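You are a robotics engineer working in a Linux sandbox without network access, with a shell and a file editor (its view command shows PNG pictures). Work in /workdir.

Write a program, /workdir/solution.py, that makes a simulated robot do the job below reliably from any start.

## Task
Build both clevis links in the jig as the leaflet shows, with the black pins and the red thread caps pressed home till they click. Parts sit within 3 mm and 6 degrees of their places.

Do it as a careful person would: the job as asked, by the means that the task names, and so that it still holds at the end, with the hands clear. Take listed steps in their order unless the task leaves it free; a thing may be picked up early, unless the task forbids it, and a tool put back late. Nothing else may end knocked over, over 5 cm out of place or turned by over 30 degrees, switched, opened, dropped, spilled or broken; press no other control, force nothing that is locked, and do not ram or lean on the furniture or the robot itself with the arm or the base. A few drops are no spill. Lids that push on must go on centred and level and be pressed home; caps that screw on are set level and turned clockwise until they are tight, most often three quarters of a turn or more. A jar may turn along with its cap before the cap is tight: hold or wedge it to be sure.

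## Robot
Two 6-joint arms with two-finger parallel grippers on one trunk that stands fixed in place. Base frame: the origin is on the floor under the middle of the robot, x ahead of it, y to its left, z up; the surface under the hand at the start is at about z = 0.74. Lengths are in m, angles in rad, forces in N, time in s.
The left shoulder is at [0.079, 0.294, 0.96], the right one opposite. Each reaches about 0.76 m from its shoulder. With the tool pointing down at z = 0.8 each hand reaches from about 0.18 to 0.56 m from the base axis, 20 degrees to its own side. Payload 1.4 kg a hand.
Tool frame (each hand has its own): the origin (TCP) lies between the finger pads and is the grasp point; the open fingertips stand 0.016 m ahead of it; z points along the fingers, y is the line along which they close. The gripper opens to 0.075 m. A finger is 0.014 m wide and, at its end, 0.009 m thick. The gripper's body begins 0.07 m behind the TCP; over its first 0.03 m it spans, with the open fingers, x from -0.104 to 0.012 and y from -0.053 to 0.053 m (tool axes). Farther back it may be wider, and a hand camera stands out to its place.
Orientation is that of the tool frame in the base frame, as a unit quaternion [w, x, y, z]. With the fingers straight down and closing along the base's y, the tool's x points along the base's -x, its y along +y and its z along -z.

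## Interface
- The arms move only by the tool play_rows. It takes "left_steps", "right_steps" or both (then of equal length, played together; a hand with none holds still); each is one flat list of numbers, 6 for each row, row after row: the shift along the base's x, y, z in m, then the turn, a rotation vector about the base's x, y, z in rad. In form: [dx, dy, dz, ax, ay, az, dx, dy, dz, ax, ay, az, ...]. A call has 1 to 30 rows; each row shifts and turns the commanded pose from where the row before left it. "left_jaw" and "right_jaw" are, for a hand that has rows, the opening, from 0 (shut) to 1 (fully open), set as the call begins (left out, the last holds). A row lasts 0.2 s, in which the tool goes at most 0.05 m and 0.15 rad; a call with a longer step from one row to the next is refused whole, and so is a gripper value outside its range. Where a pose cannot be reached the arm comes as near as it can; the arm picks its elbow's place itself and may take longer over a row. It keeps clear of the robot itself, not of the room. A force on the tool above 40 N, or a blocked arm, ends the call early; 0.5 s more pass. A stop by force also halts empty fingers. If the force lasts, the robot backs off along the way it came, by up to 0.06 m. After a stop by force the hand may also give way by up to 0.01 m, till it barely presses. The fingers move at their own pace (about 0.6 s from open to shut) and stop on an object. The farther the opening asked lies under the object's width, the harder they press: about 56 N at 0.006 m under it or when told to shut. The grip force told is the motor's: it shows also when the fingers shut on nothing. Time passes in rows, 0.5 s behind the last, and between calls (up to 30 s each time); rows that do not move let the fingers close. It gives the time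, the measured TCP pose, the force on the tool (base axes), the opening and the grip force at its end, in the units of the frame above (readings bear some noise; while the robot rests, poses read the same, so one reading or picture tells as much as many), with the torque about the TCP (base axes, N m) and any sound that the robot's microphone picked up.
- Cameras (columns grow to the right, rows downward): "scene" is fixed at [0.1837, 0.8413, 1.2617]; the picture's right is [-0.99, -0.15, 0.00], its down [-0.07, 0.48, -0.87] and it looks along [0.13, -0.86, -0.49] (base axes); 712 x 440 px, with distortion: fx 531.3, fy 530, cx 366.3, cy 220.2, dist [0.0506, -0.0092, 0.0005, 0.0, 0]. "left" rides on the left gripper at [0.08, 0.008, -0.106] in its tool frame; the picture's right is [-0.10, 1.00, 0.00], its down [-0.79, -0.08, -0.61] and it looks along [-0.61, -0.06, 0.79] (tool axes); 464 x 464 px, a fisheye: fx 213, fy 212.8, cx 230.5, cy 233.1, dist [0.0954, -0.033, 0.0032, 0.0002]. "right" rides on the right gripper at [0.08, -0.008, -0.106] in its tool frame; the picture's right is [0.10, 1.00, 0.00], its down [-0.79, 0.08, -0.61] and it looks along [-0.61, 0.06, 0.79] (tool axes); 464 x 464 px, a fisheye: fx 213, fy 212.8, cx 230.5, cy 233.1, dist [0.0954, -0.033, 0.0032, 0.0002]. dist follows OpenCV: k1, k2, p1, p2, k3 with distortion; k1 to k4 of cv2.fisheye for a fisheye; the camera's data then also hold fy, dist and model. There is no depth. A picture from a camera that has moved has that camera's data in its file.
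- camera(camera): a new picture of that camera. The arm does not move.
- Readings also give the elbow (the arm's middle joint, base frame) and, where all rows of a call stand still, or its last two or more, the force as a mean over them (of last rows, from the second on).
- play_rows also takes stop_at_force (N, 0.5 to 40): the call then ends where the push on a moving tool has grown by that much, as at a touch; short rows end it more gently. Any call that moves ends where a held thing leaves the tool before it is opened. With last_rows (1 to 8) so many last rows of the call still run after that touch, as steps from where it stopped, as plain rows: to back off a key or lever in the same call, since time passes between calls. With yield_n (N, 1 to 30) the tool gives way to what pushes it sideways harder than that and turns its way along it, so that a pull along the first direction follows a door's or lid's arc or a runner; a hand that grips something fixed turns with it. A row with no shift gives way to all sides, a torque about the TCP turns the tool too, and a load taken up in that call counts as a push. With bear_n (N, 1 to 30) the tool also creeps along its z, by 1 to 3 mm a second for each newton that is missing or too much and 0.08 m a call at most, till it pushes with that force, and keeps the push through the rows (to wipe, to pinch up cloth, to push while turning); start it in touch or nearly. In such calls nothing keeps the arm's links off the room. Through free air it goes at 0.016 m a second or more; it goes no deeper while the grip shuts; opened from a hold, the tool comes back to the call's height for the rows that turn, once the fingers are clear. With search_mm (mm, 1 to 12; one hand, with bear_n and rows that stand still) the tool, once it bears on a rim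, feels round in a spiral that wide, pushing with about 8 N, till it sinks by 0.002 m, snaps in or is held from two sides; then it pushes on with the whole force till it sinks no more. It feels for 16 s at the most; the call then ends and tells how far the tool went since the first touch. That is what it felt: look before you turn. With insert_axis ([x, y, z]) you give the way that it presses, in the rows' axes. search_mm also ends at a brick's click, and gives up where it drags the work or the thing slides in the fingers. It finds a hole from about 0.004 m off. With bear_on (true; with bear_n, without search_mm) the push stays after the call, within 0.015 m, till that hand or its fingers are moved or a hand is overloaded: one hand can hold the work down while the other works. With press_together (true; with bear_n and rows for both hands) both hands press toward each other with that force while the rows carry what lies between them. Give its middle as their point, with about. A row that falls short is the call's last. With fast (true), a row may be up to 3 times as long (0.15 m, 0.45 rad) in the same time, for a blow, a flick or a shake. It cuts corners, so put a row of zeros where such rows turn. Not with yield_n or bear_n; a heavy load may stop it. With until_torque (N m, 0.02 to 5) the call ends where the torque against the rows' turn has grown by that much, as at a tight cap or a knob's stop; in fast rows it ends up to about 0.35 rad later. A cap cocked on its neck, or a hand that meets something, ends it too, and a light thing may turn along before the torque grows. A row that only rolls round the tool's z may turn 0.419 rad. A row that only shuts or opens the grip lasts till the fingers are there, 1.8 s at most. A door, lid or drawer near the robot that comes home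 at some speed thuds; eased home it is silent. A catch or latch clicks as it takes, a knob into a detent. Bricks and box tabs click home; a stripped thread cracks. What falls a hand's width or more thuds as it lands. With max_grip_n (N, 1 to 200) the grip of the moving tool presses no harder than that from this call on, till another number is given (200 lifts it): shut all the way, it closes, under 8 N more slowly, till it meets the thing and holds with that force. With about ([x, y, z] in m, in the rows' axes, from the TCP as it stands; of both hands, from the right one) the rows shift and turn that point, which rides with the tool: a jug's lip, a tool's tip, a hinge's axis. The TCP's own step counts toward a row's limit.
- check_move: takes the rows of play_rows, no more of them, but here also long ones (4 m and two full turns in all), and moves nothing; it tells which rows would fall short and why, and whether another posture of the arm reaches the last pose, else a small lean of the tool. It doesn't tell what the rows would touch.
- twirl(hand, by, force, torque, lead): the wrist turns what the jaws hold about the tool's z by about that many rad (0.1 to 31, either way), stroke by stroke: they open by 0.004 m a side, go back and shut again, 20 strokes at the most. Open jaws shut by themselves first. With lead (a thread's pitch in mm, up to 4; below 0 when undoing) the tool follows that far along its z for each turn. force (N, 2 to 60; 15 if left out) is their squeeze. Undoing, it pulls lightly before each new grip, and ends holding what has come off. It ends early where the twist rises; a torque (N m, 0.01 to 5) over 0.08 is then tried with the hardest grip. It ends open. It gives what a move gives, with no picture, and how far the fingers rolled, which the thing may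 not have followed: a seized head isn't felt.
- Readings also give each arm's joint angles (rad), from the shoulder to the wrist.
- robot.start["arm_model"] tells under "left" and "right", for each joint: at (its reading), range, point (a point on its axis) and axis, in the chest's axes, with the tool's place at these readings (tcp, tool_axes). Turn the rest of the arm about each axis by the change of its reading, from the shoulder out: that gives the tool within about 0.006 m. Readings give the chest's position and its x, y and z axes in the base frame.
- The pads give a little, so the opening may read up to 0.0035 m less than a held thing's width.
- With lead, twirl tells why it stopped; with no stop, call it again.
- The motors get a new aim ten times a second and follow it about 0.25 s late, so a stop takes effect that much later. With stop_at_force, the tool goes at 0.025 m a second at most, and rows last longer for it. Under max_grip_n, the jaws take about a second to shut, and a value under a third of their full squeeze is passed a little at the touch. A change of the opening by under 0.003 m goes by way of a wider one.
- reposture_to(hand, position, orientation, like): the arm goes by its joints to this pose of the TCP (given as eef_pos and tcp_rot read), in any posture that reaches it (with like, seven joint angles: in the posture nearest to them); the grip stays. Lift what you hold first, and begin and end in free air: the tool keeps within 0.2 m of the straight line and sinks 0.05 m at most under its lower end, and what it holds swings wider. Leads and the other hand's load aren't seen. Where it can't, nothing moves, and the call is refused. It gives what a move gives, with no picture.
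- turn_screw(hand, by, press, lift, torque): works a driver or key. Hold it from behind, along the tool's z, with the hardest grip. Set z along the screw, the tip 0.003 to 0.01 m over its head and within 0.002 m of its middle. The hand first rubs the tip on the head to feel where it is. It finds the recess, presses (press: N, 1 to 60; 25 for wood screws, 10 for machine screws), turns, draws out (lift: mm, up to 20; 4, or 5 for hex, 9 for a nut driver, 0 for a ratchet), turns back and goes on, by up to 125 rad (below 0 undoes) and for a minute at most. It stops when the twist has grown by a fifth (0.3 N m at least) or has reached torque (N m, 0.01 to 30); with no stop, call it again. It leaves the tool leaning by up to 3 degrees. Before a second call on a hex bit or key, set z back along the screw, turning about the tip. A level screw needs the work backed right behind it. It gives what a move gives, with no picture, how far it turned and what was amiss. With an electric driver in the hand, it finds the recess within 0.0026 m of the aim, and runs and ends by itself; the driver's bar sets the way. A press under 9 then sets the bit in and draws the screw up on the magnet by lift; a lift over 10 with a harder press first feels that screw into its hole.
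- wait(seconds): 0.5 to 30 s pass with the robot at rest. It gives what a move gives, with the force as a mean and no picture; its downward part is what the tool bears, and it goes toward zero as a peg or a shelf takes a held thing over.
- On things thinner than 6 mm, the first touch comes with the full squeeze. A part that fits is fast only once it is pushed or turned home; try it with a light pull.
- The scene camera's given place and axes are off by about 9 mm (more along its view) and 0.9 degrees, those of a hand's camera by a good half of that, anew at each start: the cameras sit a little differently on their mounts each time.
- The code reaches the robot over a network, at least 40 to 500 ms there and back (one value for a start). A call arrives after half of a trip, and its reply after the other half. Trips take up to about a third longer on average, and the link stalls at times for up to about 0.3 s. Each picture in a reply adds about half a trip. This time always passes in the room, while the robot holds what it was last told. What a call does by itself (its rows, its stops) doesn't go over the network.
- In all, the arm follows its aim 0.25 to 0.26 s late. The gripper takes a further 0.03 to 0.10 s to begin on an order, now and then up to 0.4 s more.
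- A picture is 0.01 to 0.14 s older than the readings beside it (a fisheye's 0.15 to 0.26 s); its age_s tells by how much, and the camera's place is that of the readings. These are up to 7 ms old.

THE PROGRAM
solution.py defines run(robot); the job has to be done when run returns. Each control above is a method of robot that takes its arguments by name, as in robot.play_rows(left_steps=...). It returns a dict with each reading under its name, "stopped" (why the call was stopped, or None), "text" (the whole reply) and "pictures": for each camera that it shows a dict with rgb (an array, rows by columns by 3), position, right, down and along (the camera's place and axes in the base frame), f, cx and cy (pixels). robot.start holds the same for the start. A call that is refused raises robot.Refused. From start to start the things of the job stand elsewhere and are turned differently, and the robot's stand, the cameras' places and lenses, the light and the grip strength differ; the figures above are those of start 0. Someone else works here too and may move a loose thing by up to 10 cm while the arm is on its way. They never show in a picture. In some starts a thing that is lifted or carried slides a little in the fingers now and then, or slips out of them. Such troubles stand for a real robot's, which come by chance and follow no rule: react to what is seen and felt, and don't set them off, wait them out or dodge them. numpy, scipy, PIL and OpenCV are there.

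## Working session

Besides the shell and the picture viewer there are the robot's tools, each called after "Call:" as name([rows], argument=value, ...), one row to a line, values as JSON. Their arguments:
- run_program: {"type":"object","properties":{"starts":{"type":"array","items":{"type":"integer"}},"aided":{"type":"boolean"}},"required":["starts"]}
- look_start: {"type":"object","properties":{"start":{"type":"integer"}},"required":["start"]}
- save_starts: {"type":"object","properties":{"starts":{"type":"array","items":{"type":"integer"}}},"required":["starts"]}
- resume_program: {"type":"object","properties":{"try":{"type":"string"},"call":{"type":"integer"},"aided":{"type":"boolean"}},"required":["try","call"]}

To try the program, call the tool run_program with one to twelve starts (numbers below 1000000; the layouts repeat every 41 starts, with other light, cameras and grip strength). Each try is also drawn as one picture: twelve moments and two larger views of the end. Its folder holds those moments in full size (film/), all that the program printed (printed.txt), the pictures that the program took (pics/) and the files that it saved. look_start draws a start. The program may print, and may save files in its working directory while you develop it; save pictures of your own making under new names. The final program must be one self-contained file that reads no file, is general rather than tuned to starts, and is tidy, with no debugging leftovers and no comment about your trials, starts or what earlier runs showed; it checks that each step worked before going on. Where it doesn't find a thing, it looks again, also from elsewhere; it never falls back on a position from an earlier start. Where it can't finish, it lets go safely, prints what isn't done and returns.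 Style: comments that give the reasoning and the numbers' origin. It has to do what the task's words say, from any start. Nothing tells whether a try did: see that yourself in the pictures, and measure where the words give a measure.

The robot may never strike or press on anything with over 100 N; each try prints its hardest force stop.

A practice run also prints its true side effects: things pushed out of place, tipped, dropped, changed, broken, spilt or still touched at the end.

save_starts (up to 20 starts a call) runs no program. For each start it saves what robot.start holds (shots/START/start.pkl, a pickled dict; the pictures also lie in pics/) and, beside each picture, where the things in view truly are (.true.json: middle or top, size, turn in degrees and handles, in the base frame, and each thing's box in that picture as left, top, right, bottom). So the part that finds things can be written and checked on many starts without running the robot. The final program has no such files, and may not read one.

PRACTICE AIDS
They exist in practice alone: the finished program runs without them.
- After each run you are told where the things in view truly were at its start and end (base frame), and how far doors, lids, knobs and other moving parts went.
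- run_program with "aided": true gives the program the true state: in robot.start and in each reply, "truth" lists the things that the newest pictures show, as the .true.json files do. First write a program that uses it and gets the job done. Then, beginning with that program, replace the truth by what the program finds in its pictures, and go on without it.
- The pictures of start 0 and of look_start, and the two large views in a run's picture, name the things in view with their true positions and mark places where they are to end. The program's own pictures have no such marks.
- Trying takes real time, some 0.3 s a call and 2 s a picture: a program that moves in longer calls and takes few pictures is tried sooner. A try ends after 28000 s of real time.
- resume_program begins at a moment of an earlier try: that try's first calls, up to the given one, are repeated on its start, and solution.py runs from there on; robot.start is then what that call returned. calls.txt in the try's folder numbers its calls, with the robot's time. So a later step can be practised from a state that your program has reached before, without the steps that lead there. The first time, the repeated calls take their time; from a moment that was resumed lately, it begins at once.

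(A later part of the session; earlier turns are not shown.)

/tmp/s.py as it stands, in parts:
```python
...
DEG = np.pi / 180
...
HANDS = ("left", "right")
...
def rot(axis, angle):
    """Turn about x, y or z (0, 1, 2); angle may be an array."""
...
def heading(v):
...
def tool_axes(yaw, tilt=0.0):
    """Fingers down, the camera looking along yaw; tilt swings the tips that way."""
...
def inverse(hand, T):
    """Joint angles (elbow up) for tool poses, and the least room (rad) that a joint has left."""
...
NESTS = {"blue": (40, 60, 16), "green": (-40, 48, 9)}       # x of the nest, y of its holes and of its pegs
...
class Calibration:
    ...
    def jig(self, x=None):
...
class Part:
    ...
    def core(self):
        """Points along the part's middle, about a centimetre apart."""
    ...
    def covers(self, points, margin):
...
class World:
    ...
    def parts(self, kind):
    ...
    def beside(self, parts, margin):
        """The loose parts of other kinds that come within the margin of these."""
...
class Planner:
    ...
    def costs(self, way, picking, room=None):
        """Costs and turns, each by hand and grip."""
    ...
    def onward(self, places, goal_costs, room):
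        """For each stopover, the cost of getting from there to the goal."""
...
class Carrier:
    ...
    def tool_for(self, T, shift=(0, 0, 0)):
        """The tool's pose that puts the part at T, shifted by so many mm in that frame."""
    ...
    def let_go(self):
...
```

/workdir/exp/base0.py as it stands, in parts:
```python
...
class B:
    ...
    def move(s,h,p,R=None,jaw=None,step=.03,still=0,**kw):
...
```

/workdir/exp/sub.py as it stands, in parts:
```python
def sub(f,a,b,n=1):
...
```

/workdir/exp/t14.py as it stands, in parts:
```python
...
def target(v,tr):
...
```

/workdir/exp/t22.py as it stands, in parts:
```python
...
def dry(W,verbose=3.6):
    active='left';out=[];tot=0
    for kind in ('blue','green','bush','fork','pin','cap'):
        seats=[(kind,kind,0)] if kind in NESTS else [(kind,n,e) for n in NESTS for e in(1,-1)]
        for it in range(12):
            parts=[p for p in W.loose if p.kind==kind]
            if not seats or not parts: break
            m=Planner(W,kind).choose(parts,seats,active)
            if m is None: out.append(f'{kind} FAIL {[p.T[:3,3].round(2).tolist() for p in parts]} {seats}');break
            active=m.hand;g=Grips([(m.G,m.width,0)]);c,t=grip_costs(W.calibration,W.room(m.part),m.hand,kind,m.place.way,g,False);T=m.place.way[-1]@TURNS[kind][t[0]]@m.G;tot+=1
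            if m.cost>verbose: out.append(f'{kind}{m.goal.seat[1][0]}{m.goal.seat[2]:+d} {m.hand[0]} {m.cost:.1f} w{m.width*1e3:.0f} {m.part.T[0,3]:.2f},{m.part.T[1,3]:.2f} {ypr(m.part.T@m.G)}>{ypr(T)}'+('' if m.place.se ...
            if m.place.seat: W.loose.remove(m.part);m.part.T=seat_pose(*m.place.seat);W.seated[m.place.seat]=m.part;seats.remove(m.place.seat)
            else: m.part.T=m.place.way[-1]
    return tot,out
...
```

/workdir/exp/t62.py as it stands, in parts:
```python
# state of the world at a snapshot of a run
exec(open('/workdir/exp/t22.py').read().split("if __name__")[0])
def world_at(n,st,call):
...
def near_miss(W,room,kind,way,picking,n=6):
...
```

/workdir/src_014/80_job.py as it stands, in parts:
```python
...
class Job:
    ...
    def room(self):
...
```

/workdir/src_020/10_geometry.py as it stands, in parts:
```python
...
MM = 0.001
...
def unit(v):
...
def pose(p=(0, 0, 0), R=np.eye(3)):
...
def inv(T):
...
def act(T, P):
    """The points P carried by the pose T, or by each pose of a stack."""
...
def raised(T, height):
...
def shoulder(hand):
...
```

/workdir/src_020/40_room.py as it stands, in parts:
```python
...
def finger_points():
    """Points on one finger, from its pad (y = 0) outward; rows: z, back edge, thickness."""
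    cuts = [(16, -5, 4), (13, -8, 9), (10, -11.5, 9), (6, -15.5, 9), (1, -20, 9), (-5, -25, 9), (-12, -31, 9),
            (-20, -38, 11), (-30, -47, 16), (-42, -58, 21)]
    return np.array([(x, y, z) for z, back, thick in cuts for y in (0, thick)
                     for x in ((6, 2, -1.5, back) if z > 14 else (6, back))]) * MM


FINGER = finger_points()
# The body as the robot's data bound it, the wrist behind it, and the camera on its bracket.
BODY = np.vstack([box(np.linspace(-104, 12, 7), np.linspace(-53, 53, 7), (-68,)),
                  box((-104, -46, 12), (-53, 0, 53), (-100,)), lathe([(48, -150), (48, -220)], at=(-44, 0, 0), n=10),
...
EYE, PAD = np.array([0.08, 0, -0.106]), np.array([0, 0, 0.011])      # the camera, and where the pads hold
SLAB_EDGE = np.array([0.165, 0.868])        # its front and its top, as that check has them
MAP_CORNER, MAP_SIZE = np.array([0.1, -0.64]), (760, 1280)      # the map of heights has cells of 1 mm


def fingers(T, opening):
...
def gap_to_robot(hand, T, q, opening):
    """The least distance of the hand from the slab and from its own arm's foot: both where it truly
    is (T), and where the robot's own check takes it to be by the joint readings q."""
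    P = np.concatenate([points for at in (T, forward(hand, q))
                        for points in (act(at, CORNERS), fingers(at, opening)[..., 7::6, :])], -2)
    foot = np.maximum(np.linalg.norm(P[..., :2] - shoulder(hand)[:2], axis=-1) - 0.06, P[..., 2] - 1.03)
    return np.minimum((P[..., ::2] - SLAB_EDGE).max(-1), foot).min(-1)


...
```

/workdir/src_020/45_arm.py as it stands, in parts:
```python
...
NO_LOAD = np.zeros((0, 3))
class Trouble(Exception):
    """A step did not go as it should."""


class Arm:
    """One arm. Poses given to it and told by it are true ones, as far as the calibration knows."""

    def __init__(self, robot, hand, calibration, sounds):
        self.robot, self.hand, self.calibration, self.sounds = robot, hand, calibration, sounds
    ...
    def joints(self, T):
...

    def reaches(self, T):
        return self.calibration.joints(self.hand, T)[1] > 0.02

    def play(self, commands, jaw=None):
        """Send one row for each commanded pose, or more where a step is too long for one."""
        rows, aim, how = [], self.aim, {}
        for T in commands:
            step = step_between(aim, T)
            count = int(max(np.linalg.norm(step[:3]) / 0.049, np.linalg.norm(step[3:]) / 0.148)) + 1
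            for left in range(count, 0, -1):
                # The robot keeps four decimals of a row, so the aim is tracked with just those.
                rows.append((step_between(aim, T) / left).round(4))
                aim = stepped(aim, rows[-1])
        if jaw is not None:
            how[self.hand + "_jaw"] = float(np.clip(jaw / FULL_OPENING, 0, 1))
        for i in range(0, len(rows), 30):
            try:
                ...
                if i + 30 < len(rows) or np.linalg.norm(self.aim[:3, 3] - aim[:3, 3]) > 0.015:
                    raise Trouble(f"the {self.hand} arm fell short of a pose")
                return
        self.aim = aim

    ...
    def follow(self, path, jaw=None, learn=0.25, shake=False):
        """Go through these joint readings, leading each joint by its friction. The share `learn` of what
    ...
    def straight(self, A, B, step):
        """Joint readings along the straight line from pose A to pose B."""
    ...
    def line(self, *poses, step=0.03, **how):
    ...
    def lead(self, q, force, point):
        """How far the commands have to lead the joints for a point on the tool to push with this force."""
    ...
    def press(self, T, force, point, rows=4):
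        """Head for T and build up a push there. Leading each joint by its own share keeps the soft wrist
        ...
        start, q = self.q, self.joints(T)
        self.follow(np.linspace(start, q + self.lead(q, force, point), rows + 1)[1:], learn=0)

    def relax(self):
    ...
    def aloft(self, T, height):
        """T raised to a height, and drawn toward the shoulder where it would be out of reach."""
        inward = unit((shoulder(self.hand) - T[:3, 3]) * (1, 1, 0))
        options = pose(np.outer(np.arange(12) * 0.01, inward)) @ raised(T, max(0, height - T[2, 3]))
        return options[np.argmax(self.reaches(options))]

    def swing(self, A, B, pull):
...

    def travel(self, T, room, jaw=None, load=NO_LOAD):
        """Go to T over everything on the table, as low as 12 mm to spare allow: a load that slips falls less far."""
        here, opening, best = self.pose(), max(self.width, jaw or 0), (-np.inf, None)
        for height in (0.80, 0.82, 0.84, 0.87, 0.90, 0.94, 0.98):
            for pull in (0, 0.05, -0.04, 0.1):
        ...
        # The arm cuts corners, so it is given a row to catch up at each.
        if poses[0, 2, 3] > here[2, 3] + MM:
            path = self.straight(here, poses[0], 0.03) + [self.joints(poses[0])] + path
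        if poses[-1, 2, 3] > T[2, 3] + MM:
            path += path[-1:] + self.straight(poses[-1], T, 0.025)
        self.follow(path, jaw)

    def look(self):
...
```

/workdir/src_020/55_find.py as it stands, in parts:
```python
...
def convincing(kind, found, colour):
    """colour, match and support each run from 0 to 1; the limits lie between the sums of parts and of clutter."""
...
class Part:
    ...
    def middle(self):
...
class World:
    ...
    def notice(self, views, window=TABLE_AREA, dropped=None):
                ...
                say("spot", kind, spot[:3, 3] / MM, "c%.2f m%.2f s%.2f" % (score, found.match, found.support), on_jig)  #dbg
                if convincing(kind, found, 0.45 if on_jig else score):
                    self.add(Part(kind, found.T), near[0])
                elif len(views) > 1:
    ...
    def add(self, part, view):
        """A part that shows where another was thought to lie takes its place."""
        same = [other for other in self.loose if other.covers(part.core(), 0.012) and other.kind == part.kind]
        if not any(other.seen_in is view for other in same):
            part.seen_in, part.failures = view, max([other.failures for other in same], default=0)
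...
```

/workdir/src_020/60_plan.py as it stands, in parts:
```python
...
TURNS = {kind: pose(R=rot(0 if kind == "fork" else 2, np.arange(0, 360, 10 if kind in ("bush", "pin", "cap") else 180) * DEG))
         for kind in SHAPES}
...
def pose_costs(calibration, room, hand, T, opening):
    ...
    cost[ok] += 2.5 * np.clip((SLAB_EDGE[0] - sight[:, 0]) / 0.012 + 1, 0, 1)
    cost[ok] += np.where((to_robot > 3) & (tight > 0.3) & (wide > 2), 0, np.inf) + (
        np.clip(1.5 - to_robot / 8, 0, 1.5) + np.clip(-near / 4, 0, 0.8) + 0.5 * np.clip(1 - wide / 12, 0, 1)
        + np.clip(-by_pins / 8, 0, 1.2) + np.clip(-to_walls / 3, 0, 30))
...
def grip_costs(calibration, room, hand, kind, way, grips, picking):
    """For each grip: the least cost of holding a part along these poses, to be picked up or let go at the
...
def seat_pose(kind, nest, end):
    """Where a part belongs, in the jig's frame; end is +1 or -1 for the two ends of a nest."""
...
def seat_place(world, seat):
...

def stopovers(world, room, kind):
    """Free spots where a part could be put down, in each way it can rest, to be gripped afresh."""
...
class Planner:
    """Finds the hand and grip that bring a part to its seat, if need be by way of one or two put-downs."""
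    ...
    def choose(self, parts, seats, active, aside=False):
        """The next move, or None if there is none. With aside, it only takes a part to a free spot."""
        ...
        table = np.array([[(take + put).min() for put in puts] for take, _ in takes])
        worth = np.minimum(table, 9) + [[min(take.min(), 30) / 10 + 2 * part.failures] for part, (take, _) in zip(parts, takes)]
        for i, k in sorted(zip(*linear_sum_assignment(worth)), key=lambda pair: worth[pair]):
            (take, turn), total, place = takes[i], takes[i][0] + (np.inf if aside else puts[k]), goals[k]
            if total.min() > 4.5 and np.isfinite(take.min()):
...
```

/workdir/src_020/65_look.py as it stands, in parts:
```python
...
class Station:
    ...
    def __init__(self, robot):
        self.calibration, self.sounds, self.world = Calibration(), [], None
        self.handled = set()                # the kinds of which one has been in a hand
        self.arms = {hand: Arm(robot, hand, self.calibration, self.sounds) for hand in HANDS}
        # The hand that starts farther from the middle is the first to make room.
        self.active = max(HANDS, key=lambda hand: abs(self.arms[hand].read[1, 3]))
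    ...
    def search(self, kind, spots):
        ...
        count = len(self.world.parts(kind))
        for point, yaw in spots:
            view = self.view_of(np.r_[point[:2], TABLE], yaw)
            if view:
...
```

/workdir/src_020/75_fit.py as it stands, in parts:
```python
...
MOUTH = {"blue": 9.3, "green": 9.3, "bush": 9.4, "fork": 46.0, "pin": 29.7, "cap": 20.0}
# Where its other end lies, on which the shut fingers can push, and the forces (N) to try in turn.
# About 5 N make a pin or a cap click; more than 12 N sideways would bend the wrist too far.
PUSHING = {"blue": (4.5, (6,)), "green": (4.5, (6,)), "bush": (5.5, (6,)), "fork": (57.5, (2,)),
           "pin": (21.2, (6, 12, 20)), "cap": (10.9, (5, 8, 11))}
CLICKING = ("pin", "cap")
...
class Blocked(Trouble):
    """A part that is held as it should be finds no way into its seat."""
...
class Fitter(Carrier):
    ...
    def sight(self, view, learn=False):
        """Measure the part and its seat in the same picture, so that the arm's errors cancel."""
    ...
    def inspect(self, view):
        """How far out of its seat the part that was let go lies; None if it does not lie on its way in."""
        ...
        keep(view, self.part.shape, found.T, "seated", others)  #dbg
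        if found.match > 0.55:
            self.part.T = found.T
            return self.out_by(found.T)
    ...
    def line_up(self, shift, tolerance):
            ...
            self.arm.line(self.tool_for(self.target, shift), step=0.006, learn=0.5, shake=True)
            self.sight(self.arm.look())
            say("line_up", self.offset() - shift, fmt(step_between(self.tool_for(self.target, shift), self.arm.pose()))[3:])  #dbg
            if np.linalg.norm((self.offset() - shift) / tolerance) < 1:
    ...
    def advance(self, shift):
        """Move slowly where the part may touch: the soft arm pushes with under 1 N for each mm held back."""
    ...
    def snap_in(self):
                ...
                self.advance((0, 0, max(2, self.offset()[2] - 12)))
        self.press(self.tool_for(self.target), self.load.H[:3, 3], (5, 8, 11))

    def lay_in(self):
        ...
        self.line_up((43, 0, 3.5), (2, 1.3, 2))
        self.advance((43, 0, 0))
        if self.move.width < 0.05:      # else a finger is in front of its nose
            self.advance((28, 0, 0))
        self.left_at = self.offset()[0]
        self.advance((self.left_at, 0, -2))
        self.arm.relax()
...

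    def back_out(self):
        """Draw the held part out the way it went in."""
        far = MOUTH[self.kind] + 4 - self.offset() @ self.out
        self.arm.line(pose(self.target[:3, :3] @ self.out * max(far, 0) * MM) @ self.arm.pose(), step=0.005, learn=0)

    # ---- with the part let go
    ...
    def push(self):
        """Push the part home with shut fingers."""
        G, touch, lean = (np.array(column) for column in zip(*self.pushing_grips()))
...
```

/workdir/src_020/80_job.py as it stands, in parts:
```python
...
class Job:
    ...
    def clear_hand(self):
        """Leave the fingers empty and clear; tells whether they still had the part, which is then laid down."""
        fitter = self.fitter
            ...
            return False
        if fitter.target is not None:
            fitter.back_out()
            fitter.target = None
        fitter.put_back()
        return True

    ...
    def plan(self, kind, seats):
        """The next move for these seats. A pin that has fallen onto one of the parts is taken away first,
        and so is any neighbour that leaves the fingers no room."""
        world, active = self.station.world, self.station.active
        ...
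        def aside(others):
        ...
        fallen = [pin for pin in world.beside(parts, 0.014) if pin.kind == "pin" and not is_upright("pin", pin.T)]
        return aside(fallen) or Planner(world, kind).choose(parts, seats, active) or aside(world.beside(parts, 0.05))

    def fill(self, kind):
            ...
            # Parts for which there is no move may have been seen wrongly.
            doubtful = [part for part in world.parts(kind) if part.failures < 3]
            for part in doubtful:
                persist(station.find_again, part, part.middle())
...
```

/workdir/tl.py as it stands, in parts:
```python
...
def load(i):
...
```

```bash
cd /workdir; cat exp/sub.py; cat > /tmp/p1.py <<'E'
exec(open('/workdir/exp/sub.py').read())
sub('src/40_room.py','''    """Points on one finger, from its pad (y = 0) outward; rows: z, back edge, thickness."""
    cuts = [(16, -5, 4), (13, -8, 9), (10, -11.5, 9), (6, -15.5, 9), (1, -20, 9), (-5, -25, 9), (-12, -31, 9),
            (-20, -38, 11), (-30, -47, 16), (-42, -58, 21)]''','''    """Points on one finger, from its pad (y = 0) outward; rows: z, back edge, thickness.
    Higher up, the back touches things sooner than its outline suggests."""
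    cuts = [(16, -5, 4), (13, -8, 9), (10, -11.5, 9), (6, -16, 9), (1, -23, 9), (-5, -32, 9), (-12, -42, 9),
            (-20, -54, 11), (-30, -66, 16), (-42, -80, 21), (-56, -95, 21)]''')
sub('src/40_room.py','''FINGER = finger_points()
''','''FINGER = finger_points()
OUTSIDES = np.tile((FINGER[:, 1] > 0) & ((FINGER[:, 2] < 0) | (FINGER[:, 2] > 0.015)), 2)
''')
sub('src/40_room.py','''SLAB_EDGE = np.array([0.165, 0.868])        # its front and its top, as that check has them
''','''SLAB_EDGE = np.array([0.165, 0.868])        # its front and its top, as that check has them
SLAB_UNDERSIDE = 0.785      # that check has 0.797, but goes by the command, which lies up to 1 cm over the tool
''')
sub('src/40_room.py','''[..., 7::6, :])], -2)
    foot = np.maximum(np.linalg.norm(P[..., :2] - shoulder(hand)[:2], axis=-1) - 0.06, P[..., 2] - 1.03)
    return np.minimum((P[..., ::2] - SLAB_EDGE).max(-1), foot).min(-1)''','''[..., OUTSIDES, :])], -2)
    foot = np.maximum(np.linalg.norm(P[..., :2] - shoulder(hand)[:2], axis=-1) - 0.06, P[..., 2] - 1.03)
    return np.maximum(np.minimum((P[..., ::2] - SLAB_EDGE).max(-1), foot), SLAB_UNDERSIDE - P[..., 2]).min(-1)''')
sub('src/60_plan.py','''    cost[ok] += np.where((to_robot > 3) & (tight > 0.3) & (wide > 2), 0, np.inf) + (
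        np.clip''','''    # The arm is soft, so where there is no other way it may be let graze something.
    grazing = np.min([(to_robot - 3) / 3, (tight - 0.3) / 1.5, (wide - 2) / 3], 0)
    cost[ok] += np.select([grazing > 0, grazing > -1], [0, 8], np.inf) + (
        np.clip''')
sub('src/45_arm.py','''    """A step did not go as it should."""

''','''    """A step did not go as it should."""


class Short(Trouble):
    """The robot kept the arm from meeting itself, and so from getting where it was told."""

''')
sub('src/45_arm.py','''raise Trouble(f"the {self.hand} arm fell short of a pose")''','''raise Short(f"the {self.hand} arm fell short of a pose")''')
sub('src/45_arm.py','''        self.follow(np.linspace(start, q + self.lead(q, force, point), rows + 1)[1:], learn=0)
''','''        with suppress(Short):       # the commands may lie where the arm could not be; it then pushes less
            self.follow(np.linspace(start, q + self.lead(q, force, point), rows + 1)[1:], learn=0)
''')
sub('src/45_arm.py','''        """T raised to a height, and drawn toward the shoulder where it would be out of reach."""
        inward = unit((shoulder(self.hand) - T[:3, 3]) * (1, 1, 0))
        options = pose(np.outer(np.arange(12) * 0.01, inward)) @ raised(T, max(0, height - T[2, 3]))
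        return options[np.argmax(self.reaches(options))]
''','''        """T raised to a height; drawn toward the shoulder where it would be out of reach, or away from the slab."""
        ways = unit((shoulder(self.hand) - T[:3, 3]) * (1, 1, 0)), (1, 0, 0)
        options = pose(np.multiply.outer(np.arange(12) * 0.01, ways).reshape(-1, 3)) @ raised(T, max(0, height - T[2, 3]))
        q, slack = self.calibration.joints(self.hand, options)
        return options[np.argmax((slack > 0.02) * (1 + (gap_to_robot(self.hand, options, q, self.width) > 0)))]
''')
sub('src/45_arm.py','''    def reaches(self, T):
        return self.calibration.joints(self.hand, T)[1] > 0.02

''','')
sub('src/45_arm.py','''    def travel(self, T, room, jaw=None, load=NO_LOAD):
        """Go to T over everything on the table, as low as 12 mm to spare allow: a load that slips falls less far."""
        here, opening, best = self.pose(), max(self.width, jaw or 0), (-np.inf, None)
''','''    def route(self, T, room, opening, load):
        """Joint readings that lead to T over everything on the table, as low as 12 mm to spare allow:
        a load that slips falls less far."""
        here, best = self.pose(), (-np.inf, None)
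''')
sub('src/45_arm.py','''        if poses[0, 2, 3] > here[2, 3] + MM:
            path = self.straight(here, poses[0], 0.03) + [self.joints(poses[0])] + path
        if poses[-1, 2, 3] > T[2, 3] + MM:
            path += path[-1:] + self.straight(poses[-1], T, 0.025)
        self.follow(path, jaw)
''','''        if not np.allclose(poses[0], here, atol=2 * MM):
            path = self.straight(here, poses[0], 0.03) + [self.joints(poses[0])] + path
        if not np.allclose(poses[-1], T, atol=2 * MM):
            path += path[-1:] + self.straight(poses[-1], T, 0.025)
        return path

    def travel(self, T, room, jaw=None, load=NO_LOAD):
        """Go to T; if the robot turns the arm aside on the way, once more from where it got."""
        try:
            self.follow(self.route(T, room, max(self.width, jaw or 0), load), jaw)
        except Short:
            self.follow(self.route(T, room, max(self.width, jaw or 0), load), jaw)
''')
sub('src/75_fit.py','''        self.press(self.tool_for(self.target), self.load.H[:3, 3], (5, 8, 11))''','''        # If it does not click now it is cocked in the fingers, and more force would not help.
        self.press(self.tool_for(self.target), self.load.H[:3, 3], (5, 7))''')
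sub('src/75_fit.py','''"cap": (10.9, (5, 8, 11))}''','''"cap": (10.9, (5, 8))}''')
sub('src/75_fit.py','''more than 12 N sideways would bend the wrist too far.''','''10 N sideways would bend the wrist too far.''')
sub('src/75_fit.py','''        if found.match > 0.55:
            self.part.T = found.T''','''        if found.match + found.support > 1.22:      # the bar's eye alone gives a fork's outline up to 1.2
            self.part.T = found.T''')
sub('src/75_fit.py','''        self.advance((43, 0, 0))
        if self.move.width < 0.05:      # else a finger is in front of its nose
            self.advance((28, 0, 0))
        self.left_at = self.offset()[0]
''','''        if (np.abs(self.advance((43, 0, 0))[1:]) > (3.5, 4.5)).any():
            raise Blocked("the fork does not get down between its rails")
        if self.move.width < 0.05:      # else a finger is in front of its nose
            self.advance((28, 0, 0))
        self.left_at = self.felt = self.offset()[0]
''')
sub('src/75_fit.py','''    def back_out(self):
        """Draw the held part out the way it went in."""
        far = MOUTH[self.kind] + 4 - self.offset() @ self.out
        self.arm.line(pose(self.target[:3, :3] @ self.out * max(far, 0) * MM) @ self.arm.pose(), step=0.005, learn=0)
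''','''    def is_in(self):
        """Whether the held part is so far in that drawing it out might take the others along."""
        offset = self.offset()
        return offset @ self.out < MOUTH[self.kind] - 5 and np.linalg.norm(np.cross(offset, self.out)) < 5

    def back_out(self):
        """Draw the held part back from the mouth."""
        far = MOUTH[self.kind] + 6 - self.offset() @ self.out
        self.arm.line(pose(self.target[:3, :3] @ self.out * max(far, 0) * MM) @ self.arm.pose(), step=0.005, learn=0)
''')
sub('src/75_fit.py','''        """Push the part home with shut fingers."""''','''        """Push the part home with shut fingers; a fork only if it is seen to lie straight before its seat."""''')
sub('src/75_fit.py','''        self.sight(self.arm.look())
        self.arm.line(self.target @ back @ G, step=0.006, learn=0.5, shake=True)''','''        if self.kind != "fork":
            self.sight(self.arm.look())
        elif self.inspect(self.arm.look()) is None:
            return
        self.arm.line(self.target @ back @ G, step=0.006, learn=0.5, shake=True)''')
sub('src/80_job.py','''        """Leave the fingers empty and clear; tells whether they still had the part, which is then laid down."""''','''        """Leave the fingers empty and clear; tells whether they still had the part and laid it down again."""''')
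sub('src/80_job.py','''        if fitter.target is not None:
            fitter.back_out()''','''        if fitter.target is not None:
            if fitter.is_in():
                fitter.let_go()
                return False
            fitter.back_out()''')
sub('src/60_plan.py','''        worth = np.minimum(table, 9) + [[min(take.min(), 30) / 10 + 2 * part.failures] for part, (take, _) in zip(parts, takes)]
        for i, k in sorted(zip(*linear_sum_assignment(worth)), key=lambda pair: worth[pair]):
''','''        barred = np.array([[not aside and any(other is not part for other in obstacles(self.world, seat))
                            for seat in seats] for part in parts])
        # By the near nest the hand has least room, and its back hangs over the far one; so the near one comes first.
        worth = (np.minimum(table, 9) + 50 * barred + [3 * (seat[1] == "blue") for seat in seats]
                 + [[min(take.min(), 30) / 10 + 2 * part.failures] for part, (take, _) in zip(parts, takes)])
        for i, k in sorted(zip(*linear_sum_assignment(worth)), key=lambda pair: worth[pair]):
            if barred[i, k]:
                break
''')
sub('src/60_plan.py','''def stopovers(world, room, kind):''','''def obstacles(world, seat):
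    """The loose parts that lie in the way to a seat."""
    T = world.calibration.jig() @ seat_pose(*seat)
    way = np.vstack([Part(seat[0], at).core() for at in [T] + seat_place(world, seat).way])
    return [part for part in world.loose if part.failures < 5 and part.covers(way, 0.018)]


def stopovers(world, room, kind):''')
sub('src/80_job.py','''        """The next move for these seats. A pin that has fallen onto one of the parts is taken away first,
        and so is any neighbour that leaves the fingers no room."""''','''        """The next move for these seats. A pin that has fallen onto one of the parts is taken away first,
        and so is whatever lies in the way to a seat or leaves the fingers no room."""''')
sub('src/80_job.py','''        return aside(fallen) or Planner(world, kind).choose(parts, seats, active) or aside(world.beside(parts, 0.05))''','''        return (aside(fallen) or Planner(world, kind).choose(parts, seats, active)
                or aside([other for seat in seats for other in obstacles(world, seat)] + world.beside(parts, 0.05)))''')
sub('src/80_job.py','''            doubtful = [part for part in world.parts(kind) if part.failures < 3]
''','''            in_the_way = [other for seat in seats for other in obstacles(world, seat)]
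            doubtful = [part for part in world.loose if part in in_the_way or part.kind == kind and part.failures < 3]
''')
E
python3 /tmp/p1.py; head -22 src/10_geometry.py; grep -n "reaches" src/*.py
```

```text
def sub(f,a,b,n=1):
    f='/workdir/'+f;s=open(f).read();assert s.count(a)>=1,(f,a)
    if n==1: assert s.count(a)==1,(f,a,s.count(a))
    open(f,'w').write(s.replace(a,b))
import re
from itertools import product

import cv2
import numpy as np
from scipy.optimize import linear_sum_assignment
from scipy.spatial import ConvexHull
from scipy.spatial.transform import Rotation

MM = 0.001
DEG = np.pi / 180
TABLE = 0.74
UP = np.array([0.0, 0.0, 1.0])
HANDS = ("left", "right")


# ---------------------------------------------------------------- geometry

def unit(v):
    v = np.asarray(v, float)
    return v / (np.linalg.norm(v, axis=-1, keepdims=True) + 1e-12)
```

```bash
cd /workdir; export OMP_NUM_THREADS=1; cat > /tmp/p2.py <<'E'
exec(open('/workdir/exp/sub.py').read())
sub('src/10_geometry.py','import re\n','import re\nfrom contextlib import suppress\n')
sub('src/55_find.py','''                if convincing(kind, found, 0.45 if on_jig else score):
                    self.add(Part(kind, found.T), near[0])''','''                if convincing(kind, found, 0.45 if on_jig else score):
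                    self.add(Part(kind, found.T), near[0])''')
sub('src/55_find.py','''        """A part that shows where another was thought to lie takes its place."""
        same = [other for other in self.loose if other.covers(part.core(), 0.012) and other.kind == part.kind]
        if not any(other.seen_in is view for other in same):''','''        """A part that shows where another was thought to lie takes its place, unless that one is seated."""
        same = [other for other in self.loose if other.covers(part.core(), 0.012) and other.kind == part.kind]
        in_jig = act(inv(self.calibration.jig()), part.middle())
        if not (any(other.seen_in is view for other in same)
                or any(other.covers(in_jig, 0.013) and other.kind == part.kind for other in self.seated.values())):''')
sub('src/65_look.py','''        self.handled = set()                # the kinds of which one has been in a hand
''','''        self.handled = set()                # the kinds of which one has been in a hand
        self.patience = 160                 # so many more pictures may be spent on searching
''')
sub('src/65_look.py','''        for point, yaw in spots:
            view = self.view_of''','''        for point, yaw in spots[:self.patience]:
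            self.patience -= 1
            view = self.view_of''')
E
python3 /tmp/p2.py; grep -h "advance \[43" runs/0{19,20}_start*/log.txt | sed 's/.*0\] \[//; s/\].*//' | awk '{printf "%.1f,%.1f ", $2,$3}'; echo; (python3 exp/t22.py 0 11 14 18 25 > /tmp/a & python3 exp/t22.py 27 38 12 34 3 > /tmp/b; wait); cat /tmp/a /tmp/b | cut -c1-150
```

```text
0.1,-0.0 -0.2,0.4 -0.6,2.5 0.1,0.8 0.4,1.6 -0.5,2.5 0.2,0.3 0.5,1.4 -0.9,1.1 -0.6,1.3 0.9,1.0 0.2,-0.4 0.0,0.5 -0.4,2.0 1.7,0.1 0.1,0.7 0.4,0.2 -1.7,1.8 0.3,-0.2 0.1,2.7 0.4,2.2 0.0,1.0 0.9,-0.3 0.4,-0.4 -0.1,0.8 -0.9,1.7 0.4,0.6 1.5,1.6 0.7,-0.6 0.1,-0.1 -2.7,8.9 3.3,12.9 -1.6,-0.6 0.2,-0.5 -0.7,0.7 -1.3,4.5 -0.9,0.1 -0.2,0.7 -0.6,1.4 0.7,-0.9 -1.6,5.1 -0.0,-0.3 0.8,-0.8 -0.5,0.1 -2.7,6.0 0.3,0.1 1.1,-1.5 -0.4,-0.9 -2.6,5.1 8.2,15.1 -0.6,-0.2 0.1,0.7 -0.1,0.5 -2.0,1.6 0.4,-1.1 -0.5,-0.5 -0.2,0.8 0.7,-1.0 -0.1,0.1 0.4,2.5 0.7,1.3 -2.5,5.2 
load 2.842564105987549 {'blue': 546, 'green': 540, 'bush': 48, 'fork': 866, 'pin': 67, 'cap': 414}
0 jig [0.24 0.1 ] 17 moves 23s

11 jig [0.24 0.05] 19 moves 30s
    greeng+0 l 5.7 w18 0.49,0.10 -98/-1/0>60/0/0 via 0.42,0.26,0.744
    greeng+0 l 3.7 w25 0.42,0.26 35/0/-15>65/0/-15
14 jig [0.24 0.05] 20 moves 38s
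    greeng+0 l 4.8 w18 0.46,0.06 -100/0/0>0/0/0 via 0.40,0.22,0.744
    forkg-1 l 16.9 w24 0.19,0.31 -60/1/-35>90/0/-35 via 0.38,0.22,0.752
18 jig [0.29 0.1 ] 18 moves 31s
    pinb-1 r 4.8 w17 0.64,-0.15 50/0/30>-30/0/30
25 jig [0.24 0.05] 16 moves 30s
    greeng+0 l 3.9 w25 0.40,0.37 39/-5/-13>-65/-7/-15
    fork FAIL [[0.17, 0.29, 0.75]] [('fork', 'green', -1)]
load 2.9042959213256836 {'blue': 546, 'green': 540, 'bush': 48, 'fork': 866, 'pin': 67, 'cap': 414}
27 jig [0.24 0.1 ] 18 moves 22s

38 jig [0.24 0.05] 19 moves 31s
    forkg-1 l 7.2 w70 0.18,0.27 12/0/-34>-90/0/-35 via 0.38,0.22,0.752
12 jig [ 0.29 -0.05] 22 moves 151s
    ping+1 r 5.7 w17 0.51,-0.35 5/-10/-2>60/0/8 via 0.42,0.00,0.748
    ping+1 r 5.5 w17 0.68,-0.19 10/0/38>10/0/38 via 0.42,0.00,0.761
    capg+1 r 5.9 w16 0.41,-0.30 0/0/0>-90/0/0 via 0.34,-0.24,0.748
    capb+1 r 5.9 w16 0.41,-0.26 1/0/0>-90/0/0 via 0.34,-0.24,0.748
34 jig [ 0.29 -0.  ] 18 moves 68s
    capg+1 l 3.7 w16 0.44,-0.18 1/-20/12>-90/0/12
    capb+1 l 4.6 w16 0.44,-0.22 180/10/-30>90/0/-30
3 jig [0.39 0.05] 20 moves 23s
    pinb+1 r 6.0 w17 0.76,-0.22 0/0/55>10/0/55 via 0.38,0.24,0.761
    capb+1 l 4.2 w16 0.50,-0.17 -1/0/52>-90/0/52
```

```bash
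cd /workdir; export OMP_NUM_THREADS=1; sed -i 's/> (3.5, 4.5)).any()/> (2.6, 3.8)).any()/' src/75_fit.py; python3 - <<'E'
exec(open('/workdir/exp/t62.py').read())
np.set_printoptions(precision=1)
for l in open('runs/021_start25/out.txt'):
    w=l.split();jaw,y=float(w[0]),float(w[1]);yaw,roll,tilt=map(int,w[2].split('/'))
    if y>.2: continue
    R=rot(2,yaw*DEG)@rot(0,roll*DEG)@tool_axes(0,tilt*DEG)
    xs=np.arange(.08,.3,.001);Ts=pose(np.c_[xs,0*xs+y,0*xs+.757],R[None]+np.zeros((len(xs),3,3)));q,sl=inverse('left',Ts)
    g=gap_to_robot('left',Ts,q,np.full(len(xs),jaw));bad=np.flatnonzero(g<0);print(jaw,w[2],w[4],'%+.0f'%(1000*(xs[bad[-1]]-float(w[4]))),end=' | ')
print()
for st in (25,14):
    W=pickle.load(open(f'/workdir/exp/world_{st}.pkl','rb'));W.loose=[Part(p.kind,p.T) for p in W.loose]
    p=min(W.parts('fork'),key=lambda p:p.T[0,3]);W.loose=[o for o in W.loose if o.kind in('pin','cap') or o is p];print(st,p.T[:3,3]*1000,heading(p.T[:3,0])/DEG)
    H=HANDS;HANDS=('left',);near_miss(W,W.room(p),'fork',[p.T],True,8);HANDS=H
E
```

```text
load 3.038893461227417 {'blue': 546, 'green': 540, 'bush': 48, 'fork': 866, 'pin': 67, 'cap': 414}
0.075 0/0/-15 0.162 +1 | 0.075 0/0/-25 0.155 +2 | 0.075 0/0/-35 0.148 +4 | 0.075 0/0/-45 0.138 +1 | 0.075 15/0/-35 0.162 +4 | 0.075 30/0/-35 0.180 +1 | 0.075 -30/0/-35 0.180 +1 | 0.075 -78/-30/20 0.208 -7 | 0.075 -78/-40/20 0.203 -4 | 0.075 -90/-50/0 0.195 -4 | 0.075 70/30/0 0.205 -6 | 0.075 90/45/0 0.195 -1 | 0.075 45/20/-25 0.195 -3 | 0.075 -45/-20/-25 0.195 -3 | 0.02 0/0/-15 0.162 +1 | 0.02 0/0/-25 0.155 +2 | 0.02 0/0/-35 0.148 +4 | 0.02 0/0/-45 0.138 +1 | 0.02 15/0/-35 0.157 +2 | 0.02 30/0/-35 0.165 +2 | 0.02 -30/0/-35 0.165 +2 | 0.02 -78/-30/20 0.182 -5 | 0.02 -78/-40/20 0.175 -4 | 0.02 -90/-50/0 0.165 -2 | 0.02 70/30/0 0.177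 -3 | 0.02 90/45/0 0.167 -2 | 0.02 45/20/-25 0.172 -3 | 0.02 -45/-20/-25 0.172 -3 | 
25 [170.4 294.2 751.8] 70.2211275237822
left slack elbow robot tight wide
   70/29/10 w12 lean 31 [52.7 22.3 10.8  1.  53.1] [0 0 0 0 0] [54.8 -0.   2.3]
   70/29/0 w12 lean 29 [59.5 29.1 12.   1.  55.2] [0 0 0 0 0] [54.5 -0.  11. ]
   70/29/10 w12 lean 31 [51.9 21.5  9.2  1.  53.1] [0 0 0 0 0] [49.8 -0.   3.2]
   70/29/0 w12 lean 29 [58.4 28.  11.3  1.  55.2] [0 0 2 0 0] [49.5 -0.  11. ]
   70/29/10 w12 lean 31 [51.4 21.   7.8  1.  53.1] [0 0 0 0 0] [45.9 -0.   3.9]
   70/29/0 w12 lean 29 [57.6 27.2 10.   1.  55.2] [0 0 2 0 0] [45.5 -0.  11. ]
   70/19/-25 w12 lean 31 [68.2 41.3  4.1  2.6 23.1] [3 0 0 0 0] [46.8 -0.  34.6]
   -110/-29/20 w12 lean 35 [ 4.  28.7  5.   1.1 49.3] [3 0 0 0 0] [-48.1   0.   30.4]
14 [194.1 307.2 752. ] 120.39787439076298
left slack elbow robot tight wide
   -60/1/-35 w24 lean 35 [63.7 33.3  2.8  6.7  6.6] [2 2 0 0 0] [-4.6  0.  10.2]
   -60/1/-25 w24 lean 25 [50.  19.6 -1.4  6.7 28.8] [0 0 0 0 0] [-4.9  0.  10.6]
   120/29/38 w12 lean 46 [ 2.8 34.  -3.3  0.4 27. ] [3 0 0 0 0] [ 38.4  -0.  -15.6]
   -60/-39/0 w12 lean 39 [54.5 40.1 -4.8 -1.6 39.5] [3 2 2 0 0] [-53.5   0.   11. ]
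   120/29/45 w12 lean 52 [-4.9 36.2 -4.7  0.1 10.9] [3 2 0 0 0] [ 40.6   0.  -25.7]
   30/0/-34 w70 lean 34 [63.2 46.9 -5.3  4.7 18.6] [3 2 2 0 0] [ -1.  -22.6  10.3]
   -60/1/-15 w24 lean 15 [37.   6.6 -5.4  6.7 50. ] [0 0 0 0 0] [-4.   0.  11.1]
   120/29/38 w12 lean 46 [ 4.  33.2 -5.4  0.4 26.9] [3 0 0 0 0] [ 41.5  -0.  -18.1]
```

```bash
cd /workdir; export OMP_NUM_THREADS=1; sed -i 's/(-42, -80, 21), (-56, -95, 21)\]/(-42, -80, 22), (-56, -95, 26)]/' src/40_room.py; python3 - <<'E'
exec(open('/workdir/exp/t62.py').read())
np.set_printoptions(precision=1)
for l in open('runs/021_start25/out.txt'):
    w=l.split();jaw,y=float(w[0]),float(w[1]);yaw,roll,tilt=map(int,w[2].split('/'))
    if y>.2 or roll==0: continue
    R=rot(2,yaw*DEG)@rot(0,roll*DEG)@tool_axes(0,tilt*DEG)
    xs=np.arange(.08,.3,.001);Ts=pose(np.c_[xs,0*xs+y,0*xs+.757],R[None]+np.zeros((len(xs),3,3)));q,sl=inverse('left',Ts)
    g=gap_to_robot('left',Ts,q,np.full(len(xs),jaw));bad=np.flatnonzero(g<0);print(w[2],'%+.0f'%(1000*(xs[bad[-1]]-float(w[4]))),end=' | ')
print()
W=pickle.load(open(f'/workdir/exp/world_25.pkl','rb'));W.loose=[Part(p.kind,p.T) for p in W.loose]
p=min(W.parts('fork'),key=lambda p:p.T[0,3]);W.loose=[o for o in W.loose if o.kind in('pin','cap') or o is p]
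for s in [('blue','blue',0),('green','green',0)]+[('bush',n,e) for n in NESTS for e in (1,-1)]+[('fork','green',1)]: W.seated[s]=Part(s[0],seat_pose(*s))
print('without blue');near_miss(W,W.room(p),'fork',seat_place(W,('fork','green',-1)).way,False,4)
for s in [('fork','blue',e) for e in (1,-1)]: W.seated[s]=Part(s[0],seat_pose(*s))
print('with blue');near_miss(W,W.room(p),'fork',seat_place(W,('fork','green',-1)).way,False,5)
P=Planner(W,'fork');put=P.costs(seat_place(W,('fork','green',-1)).way,False)[0];take=P.costs([p.T],True,W.room(p))[0];print(put.min(1),take.min(1))
pl=stopovers(W,W.room(p),'fork');on,pp=P.onward(pl,put,W.room(p));print(len(pl),np.sort(on)[:5],np.sort([(q+take).min() for q in pp])[:5])
E
```

```text
load 2.6442832946777344 {'blue': 546, 'green': 540, 'bush': 48, 'fork': 866, 'pin': 67, 'cap': 414}
-78/-30/20 -7 | -78/-40/20 -4 | -90/-50/0 -4 | 70/30/0 -6 | 90/45/0 -1 | 45/20/-25 -3 | -45/-20/-25 -3 | -78/-30/20 -5 | -78/-40/20 -4 | -90/-50/0 -2 | 70/30/0 -3 | 90/45/0 -2 | 45/20/-25 -3 | -45/-20/-25 -3 | 
without blue
left slack elbow robot tight wide
   -90/0/30 w24 lean 30 [ 87.5  57.1 -12.9   6.9  37.3] [0 0 0 0 0] [21.7 -0.   1.2]
   -90/0/20 w24 lean 20 [ 99.2  68.8 -12.9   6.9  61.1] [0 0 0 0 0] [ 5.5 -0.  10.9]
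   -90/0/10 w24 lean 10 [ 99.4  98.6 -13.3   6.9  68. ] [2 0 0 0 0] [22.3 -0.   8.1]
   -90/0/38 w24 lean 38 [ 72.4  42.  -15.4   6.9  17. ] [0 0 0 0 0] [19.5 -0.  -0.9]
right slack elbow robot tight wide
   90/0/38 w24 lean 38 [ 32.5   2.1 -14.    6.9  38.8] [0 0 0 0 0] [-13.6   0.   25. ]
   90/0/45 w24 lean 45 [ 23.1  -7.3 -14.1   6.9  34.5] [0 0 0 0 0] [-12.4   0.   27.3]
   90/0/30 w24 lean 30 [ 44.4  14.  -14.1   6.9  46. ] [0 0 0 0 0] [-14.7   0.   22.2]
   90/0/38 w24 lean 38 [ 37.7   7.3 -14.1   6.9  38.8] [0 0 0 0 0] [ 0.6  0.  13.9]
with blue
left slack elbow robot tight wide
   -90/0/30 w24 lean 30 [ 87.5  57.1 -12.9   6.9  37.3] [0 0 0 0 0] [21.7 -0.   1.2]
   -90/0/20 w24 lean 20 [ 99.2  68.8 -12.9   6.9  61.1] [0 0 0 0 0] [ 5.5 -0.  10.9]
   -90/0/10 w24 lean 10 [ 99.4  98.6 -13.3   6.9  68. ] [2 0 0 0 0] [22.3 -0.   8.1]
   -90/0/38 w24 lean 38 [ 72.4  42.  -15.4   6.9  17. ] [0 0 0 0 0] [19.5 -0.  -0.9]
   -90/0/0 w24 lean 0 [ 73.6 122.4 -17.4  -2.7  60.3] [2 0 0 0 0] [21.5 -0.  11. ]
right slack elbow robot tight wide
   90/0/38 w24 lean 38 [ 32.5   2.1 -14.    6.9  38.8] [0 0 0 0 0] [-13.6   0.   25. ]
   90/0/45 w24 lean 45 [ 23.1  -7.3 -14.1   6.9  34.5] [0 0 0 0 0] [-12.4   0.   27.3]
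   90/0/30 w24 lean 30 [ 44.4  14.  -14.1   6.9  46. ] [0 0 0 0 0] [-14.7   0.   22.2]
   90/0/38 w24 lean 38 [ 37.7   7.3 -14.1   6.9  38.8] [0 0 0 0 0] [ 0.6  0.  13.9]
   90/0/30 w24 lean 30 [ 50.1  19.7 -14.2   6.9  46. ] [0 0 0 0 0] [ 0.9  0.  13.2]
[inf inf] [ 1. inf]
47 [inf inf inf inf inf] [2.1 2.1 2.1 2.1 2.1]
```

```bash
cd /workdir; export OMP_NUM_THREADS=1; cat > /tmp/p3.py <<'E'
exec(open('/workdir/exp/sub.py').read())
sub('src/40_room.py','''    is (T), and where the robot's own check takes it to be by the joint readings q."""''','''    is (T), and where the robot's own check, which has the fingers 4 mm thicker, takes it to be by the joints q."""''')
sub('src/40_room.py','fingers(at, opening)[..., OUTSIDES, :]','fingers(at, opening + 0.008)[..., OUTSIDES, :]')
sub('src/60_plan.py','''def obstacles(world, seat):
    """The loose parts that lie in the way to a seat."""
    T = world.calibration.jig() @ seat_pose(*seat)
    way = np.vstack([Part(seat[0], at).core() for at in [T] + seat_place(world, seat).way])
    return [part for part in world.loose if part.failures < 5 and part.covers(way, 0.018)]
''','''def obstacles(world, seats, margin=0.018):
    """The loose parts in the way to these seats, or in that of the fingers that push a fork or a cap home."""
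    way = []
    for kind, nest, end in seats:
        T = world.calibration.jig() @ seat_pose(kind, nest, end)
        outward = world.calibration.jig()[:3, 1] * end
        way += [Part(kind, pose(outward * far * MM) @ T).core() for far in range(0, {"fork": 70, "cap": 60}.get(kind, 1), 10)]
    return [part for part in world.loose if part.failures < 5 and part.covers(np.vstack(way), margin)]
''')
sub('src/60_plan.py','obstacles(self.world, seat))','obstacles(self.world, [seat]))')
sub('src/80_job.py','''        return (aside(fallen) or Planner(world, kind).choose(parts, seats, active)
                or aside([other for seat in seats for other in obstacles(world, seat)] + world.beside(parts, 0.05)))''','''        in_the_way = [other for other in obstacles(world, seats) if other.kind != kind]
        return (aside(fallen + in_the_way) or Planner(world, kind).choose(parts, seats, active)
                or aside(obstacles(world, seats, 0.05) + world.beside(parts, 0.05)))''')
sub('src/80_job.py','''            in_the_way = [other for seat in seats for other in obstacles(world, seat)]
            doubtful = [part for part in world.loose if part in in_the_way or part.kind == kind and part.failures < 3]
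''','''            doubtful = [part for part in world.loose
                        if part.kind == kind and part.failures < 3 or part in obstacles(world, seats)]
''')
E
python3 /tmp/p3.py; python3 - <<'E'
s=open('/workdir/exp/t22.py').read()
s=s.replace("m=Planner(W,kind).choose(parts,seats,active)","J=Job.__new__(Job);J.station=type('S',(),dict(world=W,active=active));m=J.plan(kind,seats)")
s=s.replace("grip_costs(W.calibration,W.room(m.part),m.hand,kind,m.place.way,g,False);T=m.place.way[-1]@TURNS[kind][t[0]]@m.G","grip_costs(W.calibration,W.room(m.part),m.hand,m.part.kind,m.place.way,g,False);T=m.place.way[-1]@TURNS[m.part.kind][t[0]]@m.G")
s=s.replace("if m.cost>verbose: out.append(f'{kind}","if m.cost>verbose or m.part.kind!=kind or m.width>.05: out.append(f'{m.part.kind}")
open('/workdir/exp/t22.py','w').write(s)
E
(python3 exp/t22.py 0 11 14 25 > /tmp/a & python3 exp/t22.py 27 38 18 > /tmp/b; wait); cat /tmp/a /tmp/b | cut -c1-150; cat exp/t43.py | head -30
```

```text
load 3.0084047317504883 {'blue': 546, 'green': 540, 'bush': 48, 'fork': 866, 'pin': 67, 'cap': 414}
0 jig [0.24 0.1 ] 17 moves 30s
    greeng+0 l 5.9 w25 0.43,0.27 20/-8/45>-115/-7/45
    forkg+1 l 2.0 w70 0.33,0.35 38/1/-25>0/0/-25
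11 jig [0.24 0.05] 18 moves 30s
    greeng+0 r 6.3 w25 0.49,0.10 107/8/50>115/7/50
14 jig [0.24 0.05] 18 moves 37s
    greeng+0 r 5.9 w25 0.46,0.06 -75/-7/-15>-65/-7/-15
    forkg+1 l 2.0 w70 0.28,0.36 -36/0/-25>0/0/-25
    pinb+1 l 4.0 w17 0.25,-0.13 -20/0/0>-20/0/0 via 0.42,0.00,0.761
    fork FAIL [[0.19, 0.31, 0.75]] [('fork', 'green', -1)]
25 jig [0.24 0.05] 18 moves 28s
    greeng+0 l 5.0 w25 0.40,0.37 39/-11/-13>-65/-13/-15
    pinb+1 r 4.0 w17 0.22,-0.10 -50/0/0>110/0/0 via 0.45,0.00,0.761
load 2.415130615234375 {'blue': 546, 'green': 540, 'bush': 48, 'fork': 866, 'pin': 67, 'cap': 414}
27 jig [0.24 0.1 ] 19 moves 28s
    greeng+0 l 5.2 w18 0.42,0.03 -6/0/0>30/0/0 via 0.42,0.08,0.744
    forkg+1 l 2.7 w70 0.20,0.28 10/0/-25>0/0/-25
38 jig [0.24 0.05] 19 moves 30s
    greeng+0 l 3.7 w25 0.50,0.28 90/-6/-15>-65/-7/-15
    forkg+1 l 2.0 w70 0.26,0.24 0/0/-25>0/0/-25
    forkg-1 l 15.4 w70 0.18,0.27 12/0/-34>-90/0/-35 via 0.38,0.22,0.752
18 jig [0.29 0.1 ] 18 moves 25s
    forkb+1 l 1.7 w70 0.21,0.34 18/0/-26>0/0/-25
    pinb-1 r 4.8 w17 0.64,-0.15 50/0/30>-30/0/30
# pick feasibility of all listed parts on all layouts (nominal arms, neighbours as obstacles)
exec(open('/workdir/exp/t42.py').read().split("if __name__=='__main__':\n  WW")[0])
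C=Calibration()
def part_of(t):
    k=kindof(t);T=truepose(t)
    if k=='pin' and t['tilt']>20: return None
    if k=='cap': T=pose(t['centre'],rot(2,t['yaw']*DEG)@rot(0,np.pi/2))
    return Part(k,T)
for st in map(int,sys.argv[1:]):
    P=[p for p in map(part_of,[t for t in truth(st) if kindof(t)]) if p];out=[]
    for p in P:
        if p.kind=='cap' or .27<p.T[0,3]<.58: continue
        room=Room([(o.shape,o.T) for o in P if o is not p and ORDER.index(o.kind)>=ORDER.index(p.kind)],np.zeros(MAP_SIZE,np.float32));g=GRIPS[p.kind]
        c=np.array([grip_costs(C,room,h,p.kind,[levelled(p.kind,p.T)],g,True) for h in HANDS]);tot=c[:,0]+g.cost;h,j=np.unravel_index(tot.argmin(),tot.shape)
        if tot.min()>2.2: out.append('%s(%.3f,%.2f) %.1f %s w%.0f'%(p.kind,*p.T[:2,3],tot.min(),ypr(levelled(p.kind,p.T)@TURNS[p.kind][int(c[h,1,j])]@g.G[j]),g.width[j]*1e3))
    if out: print(st,' | '.join(out))
```

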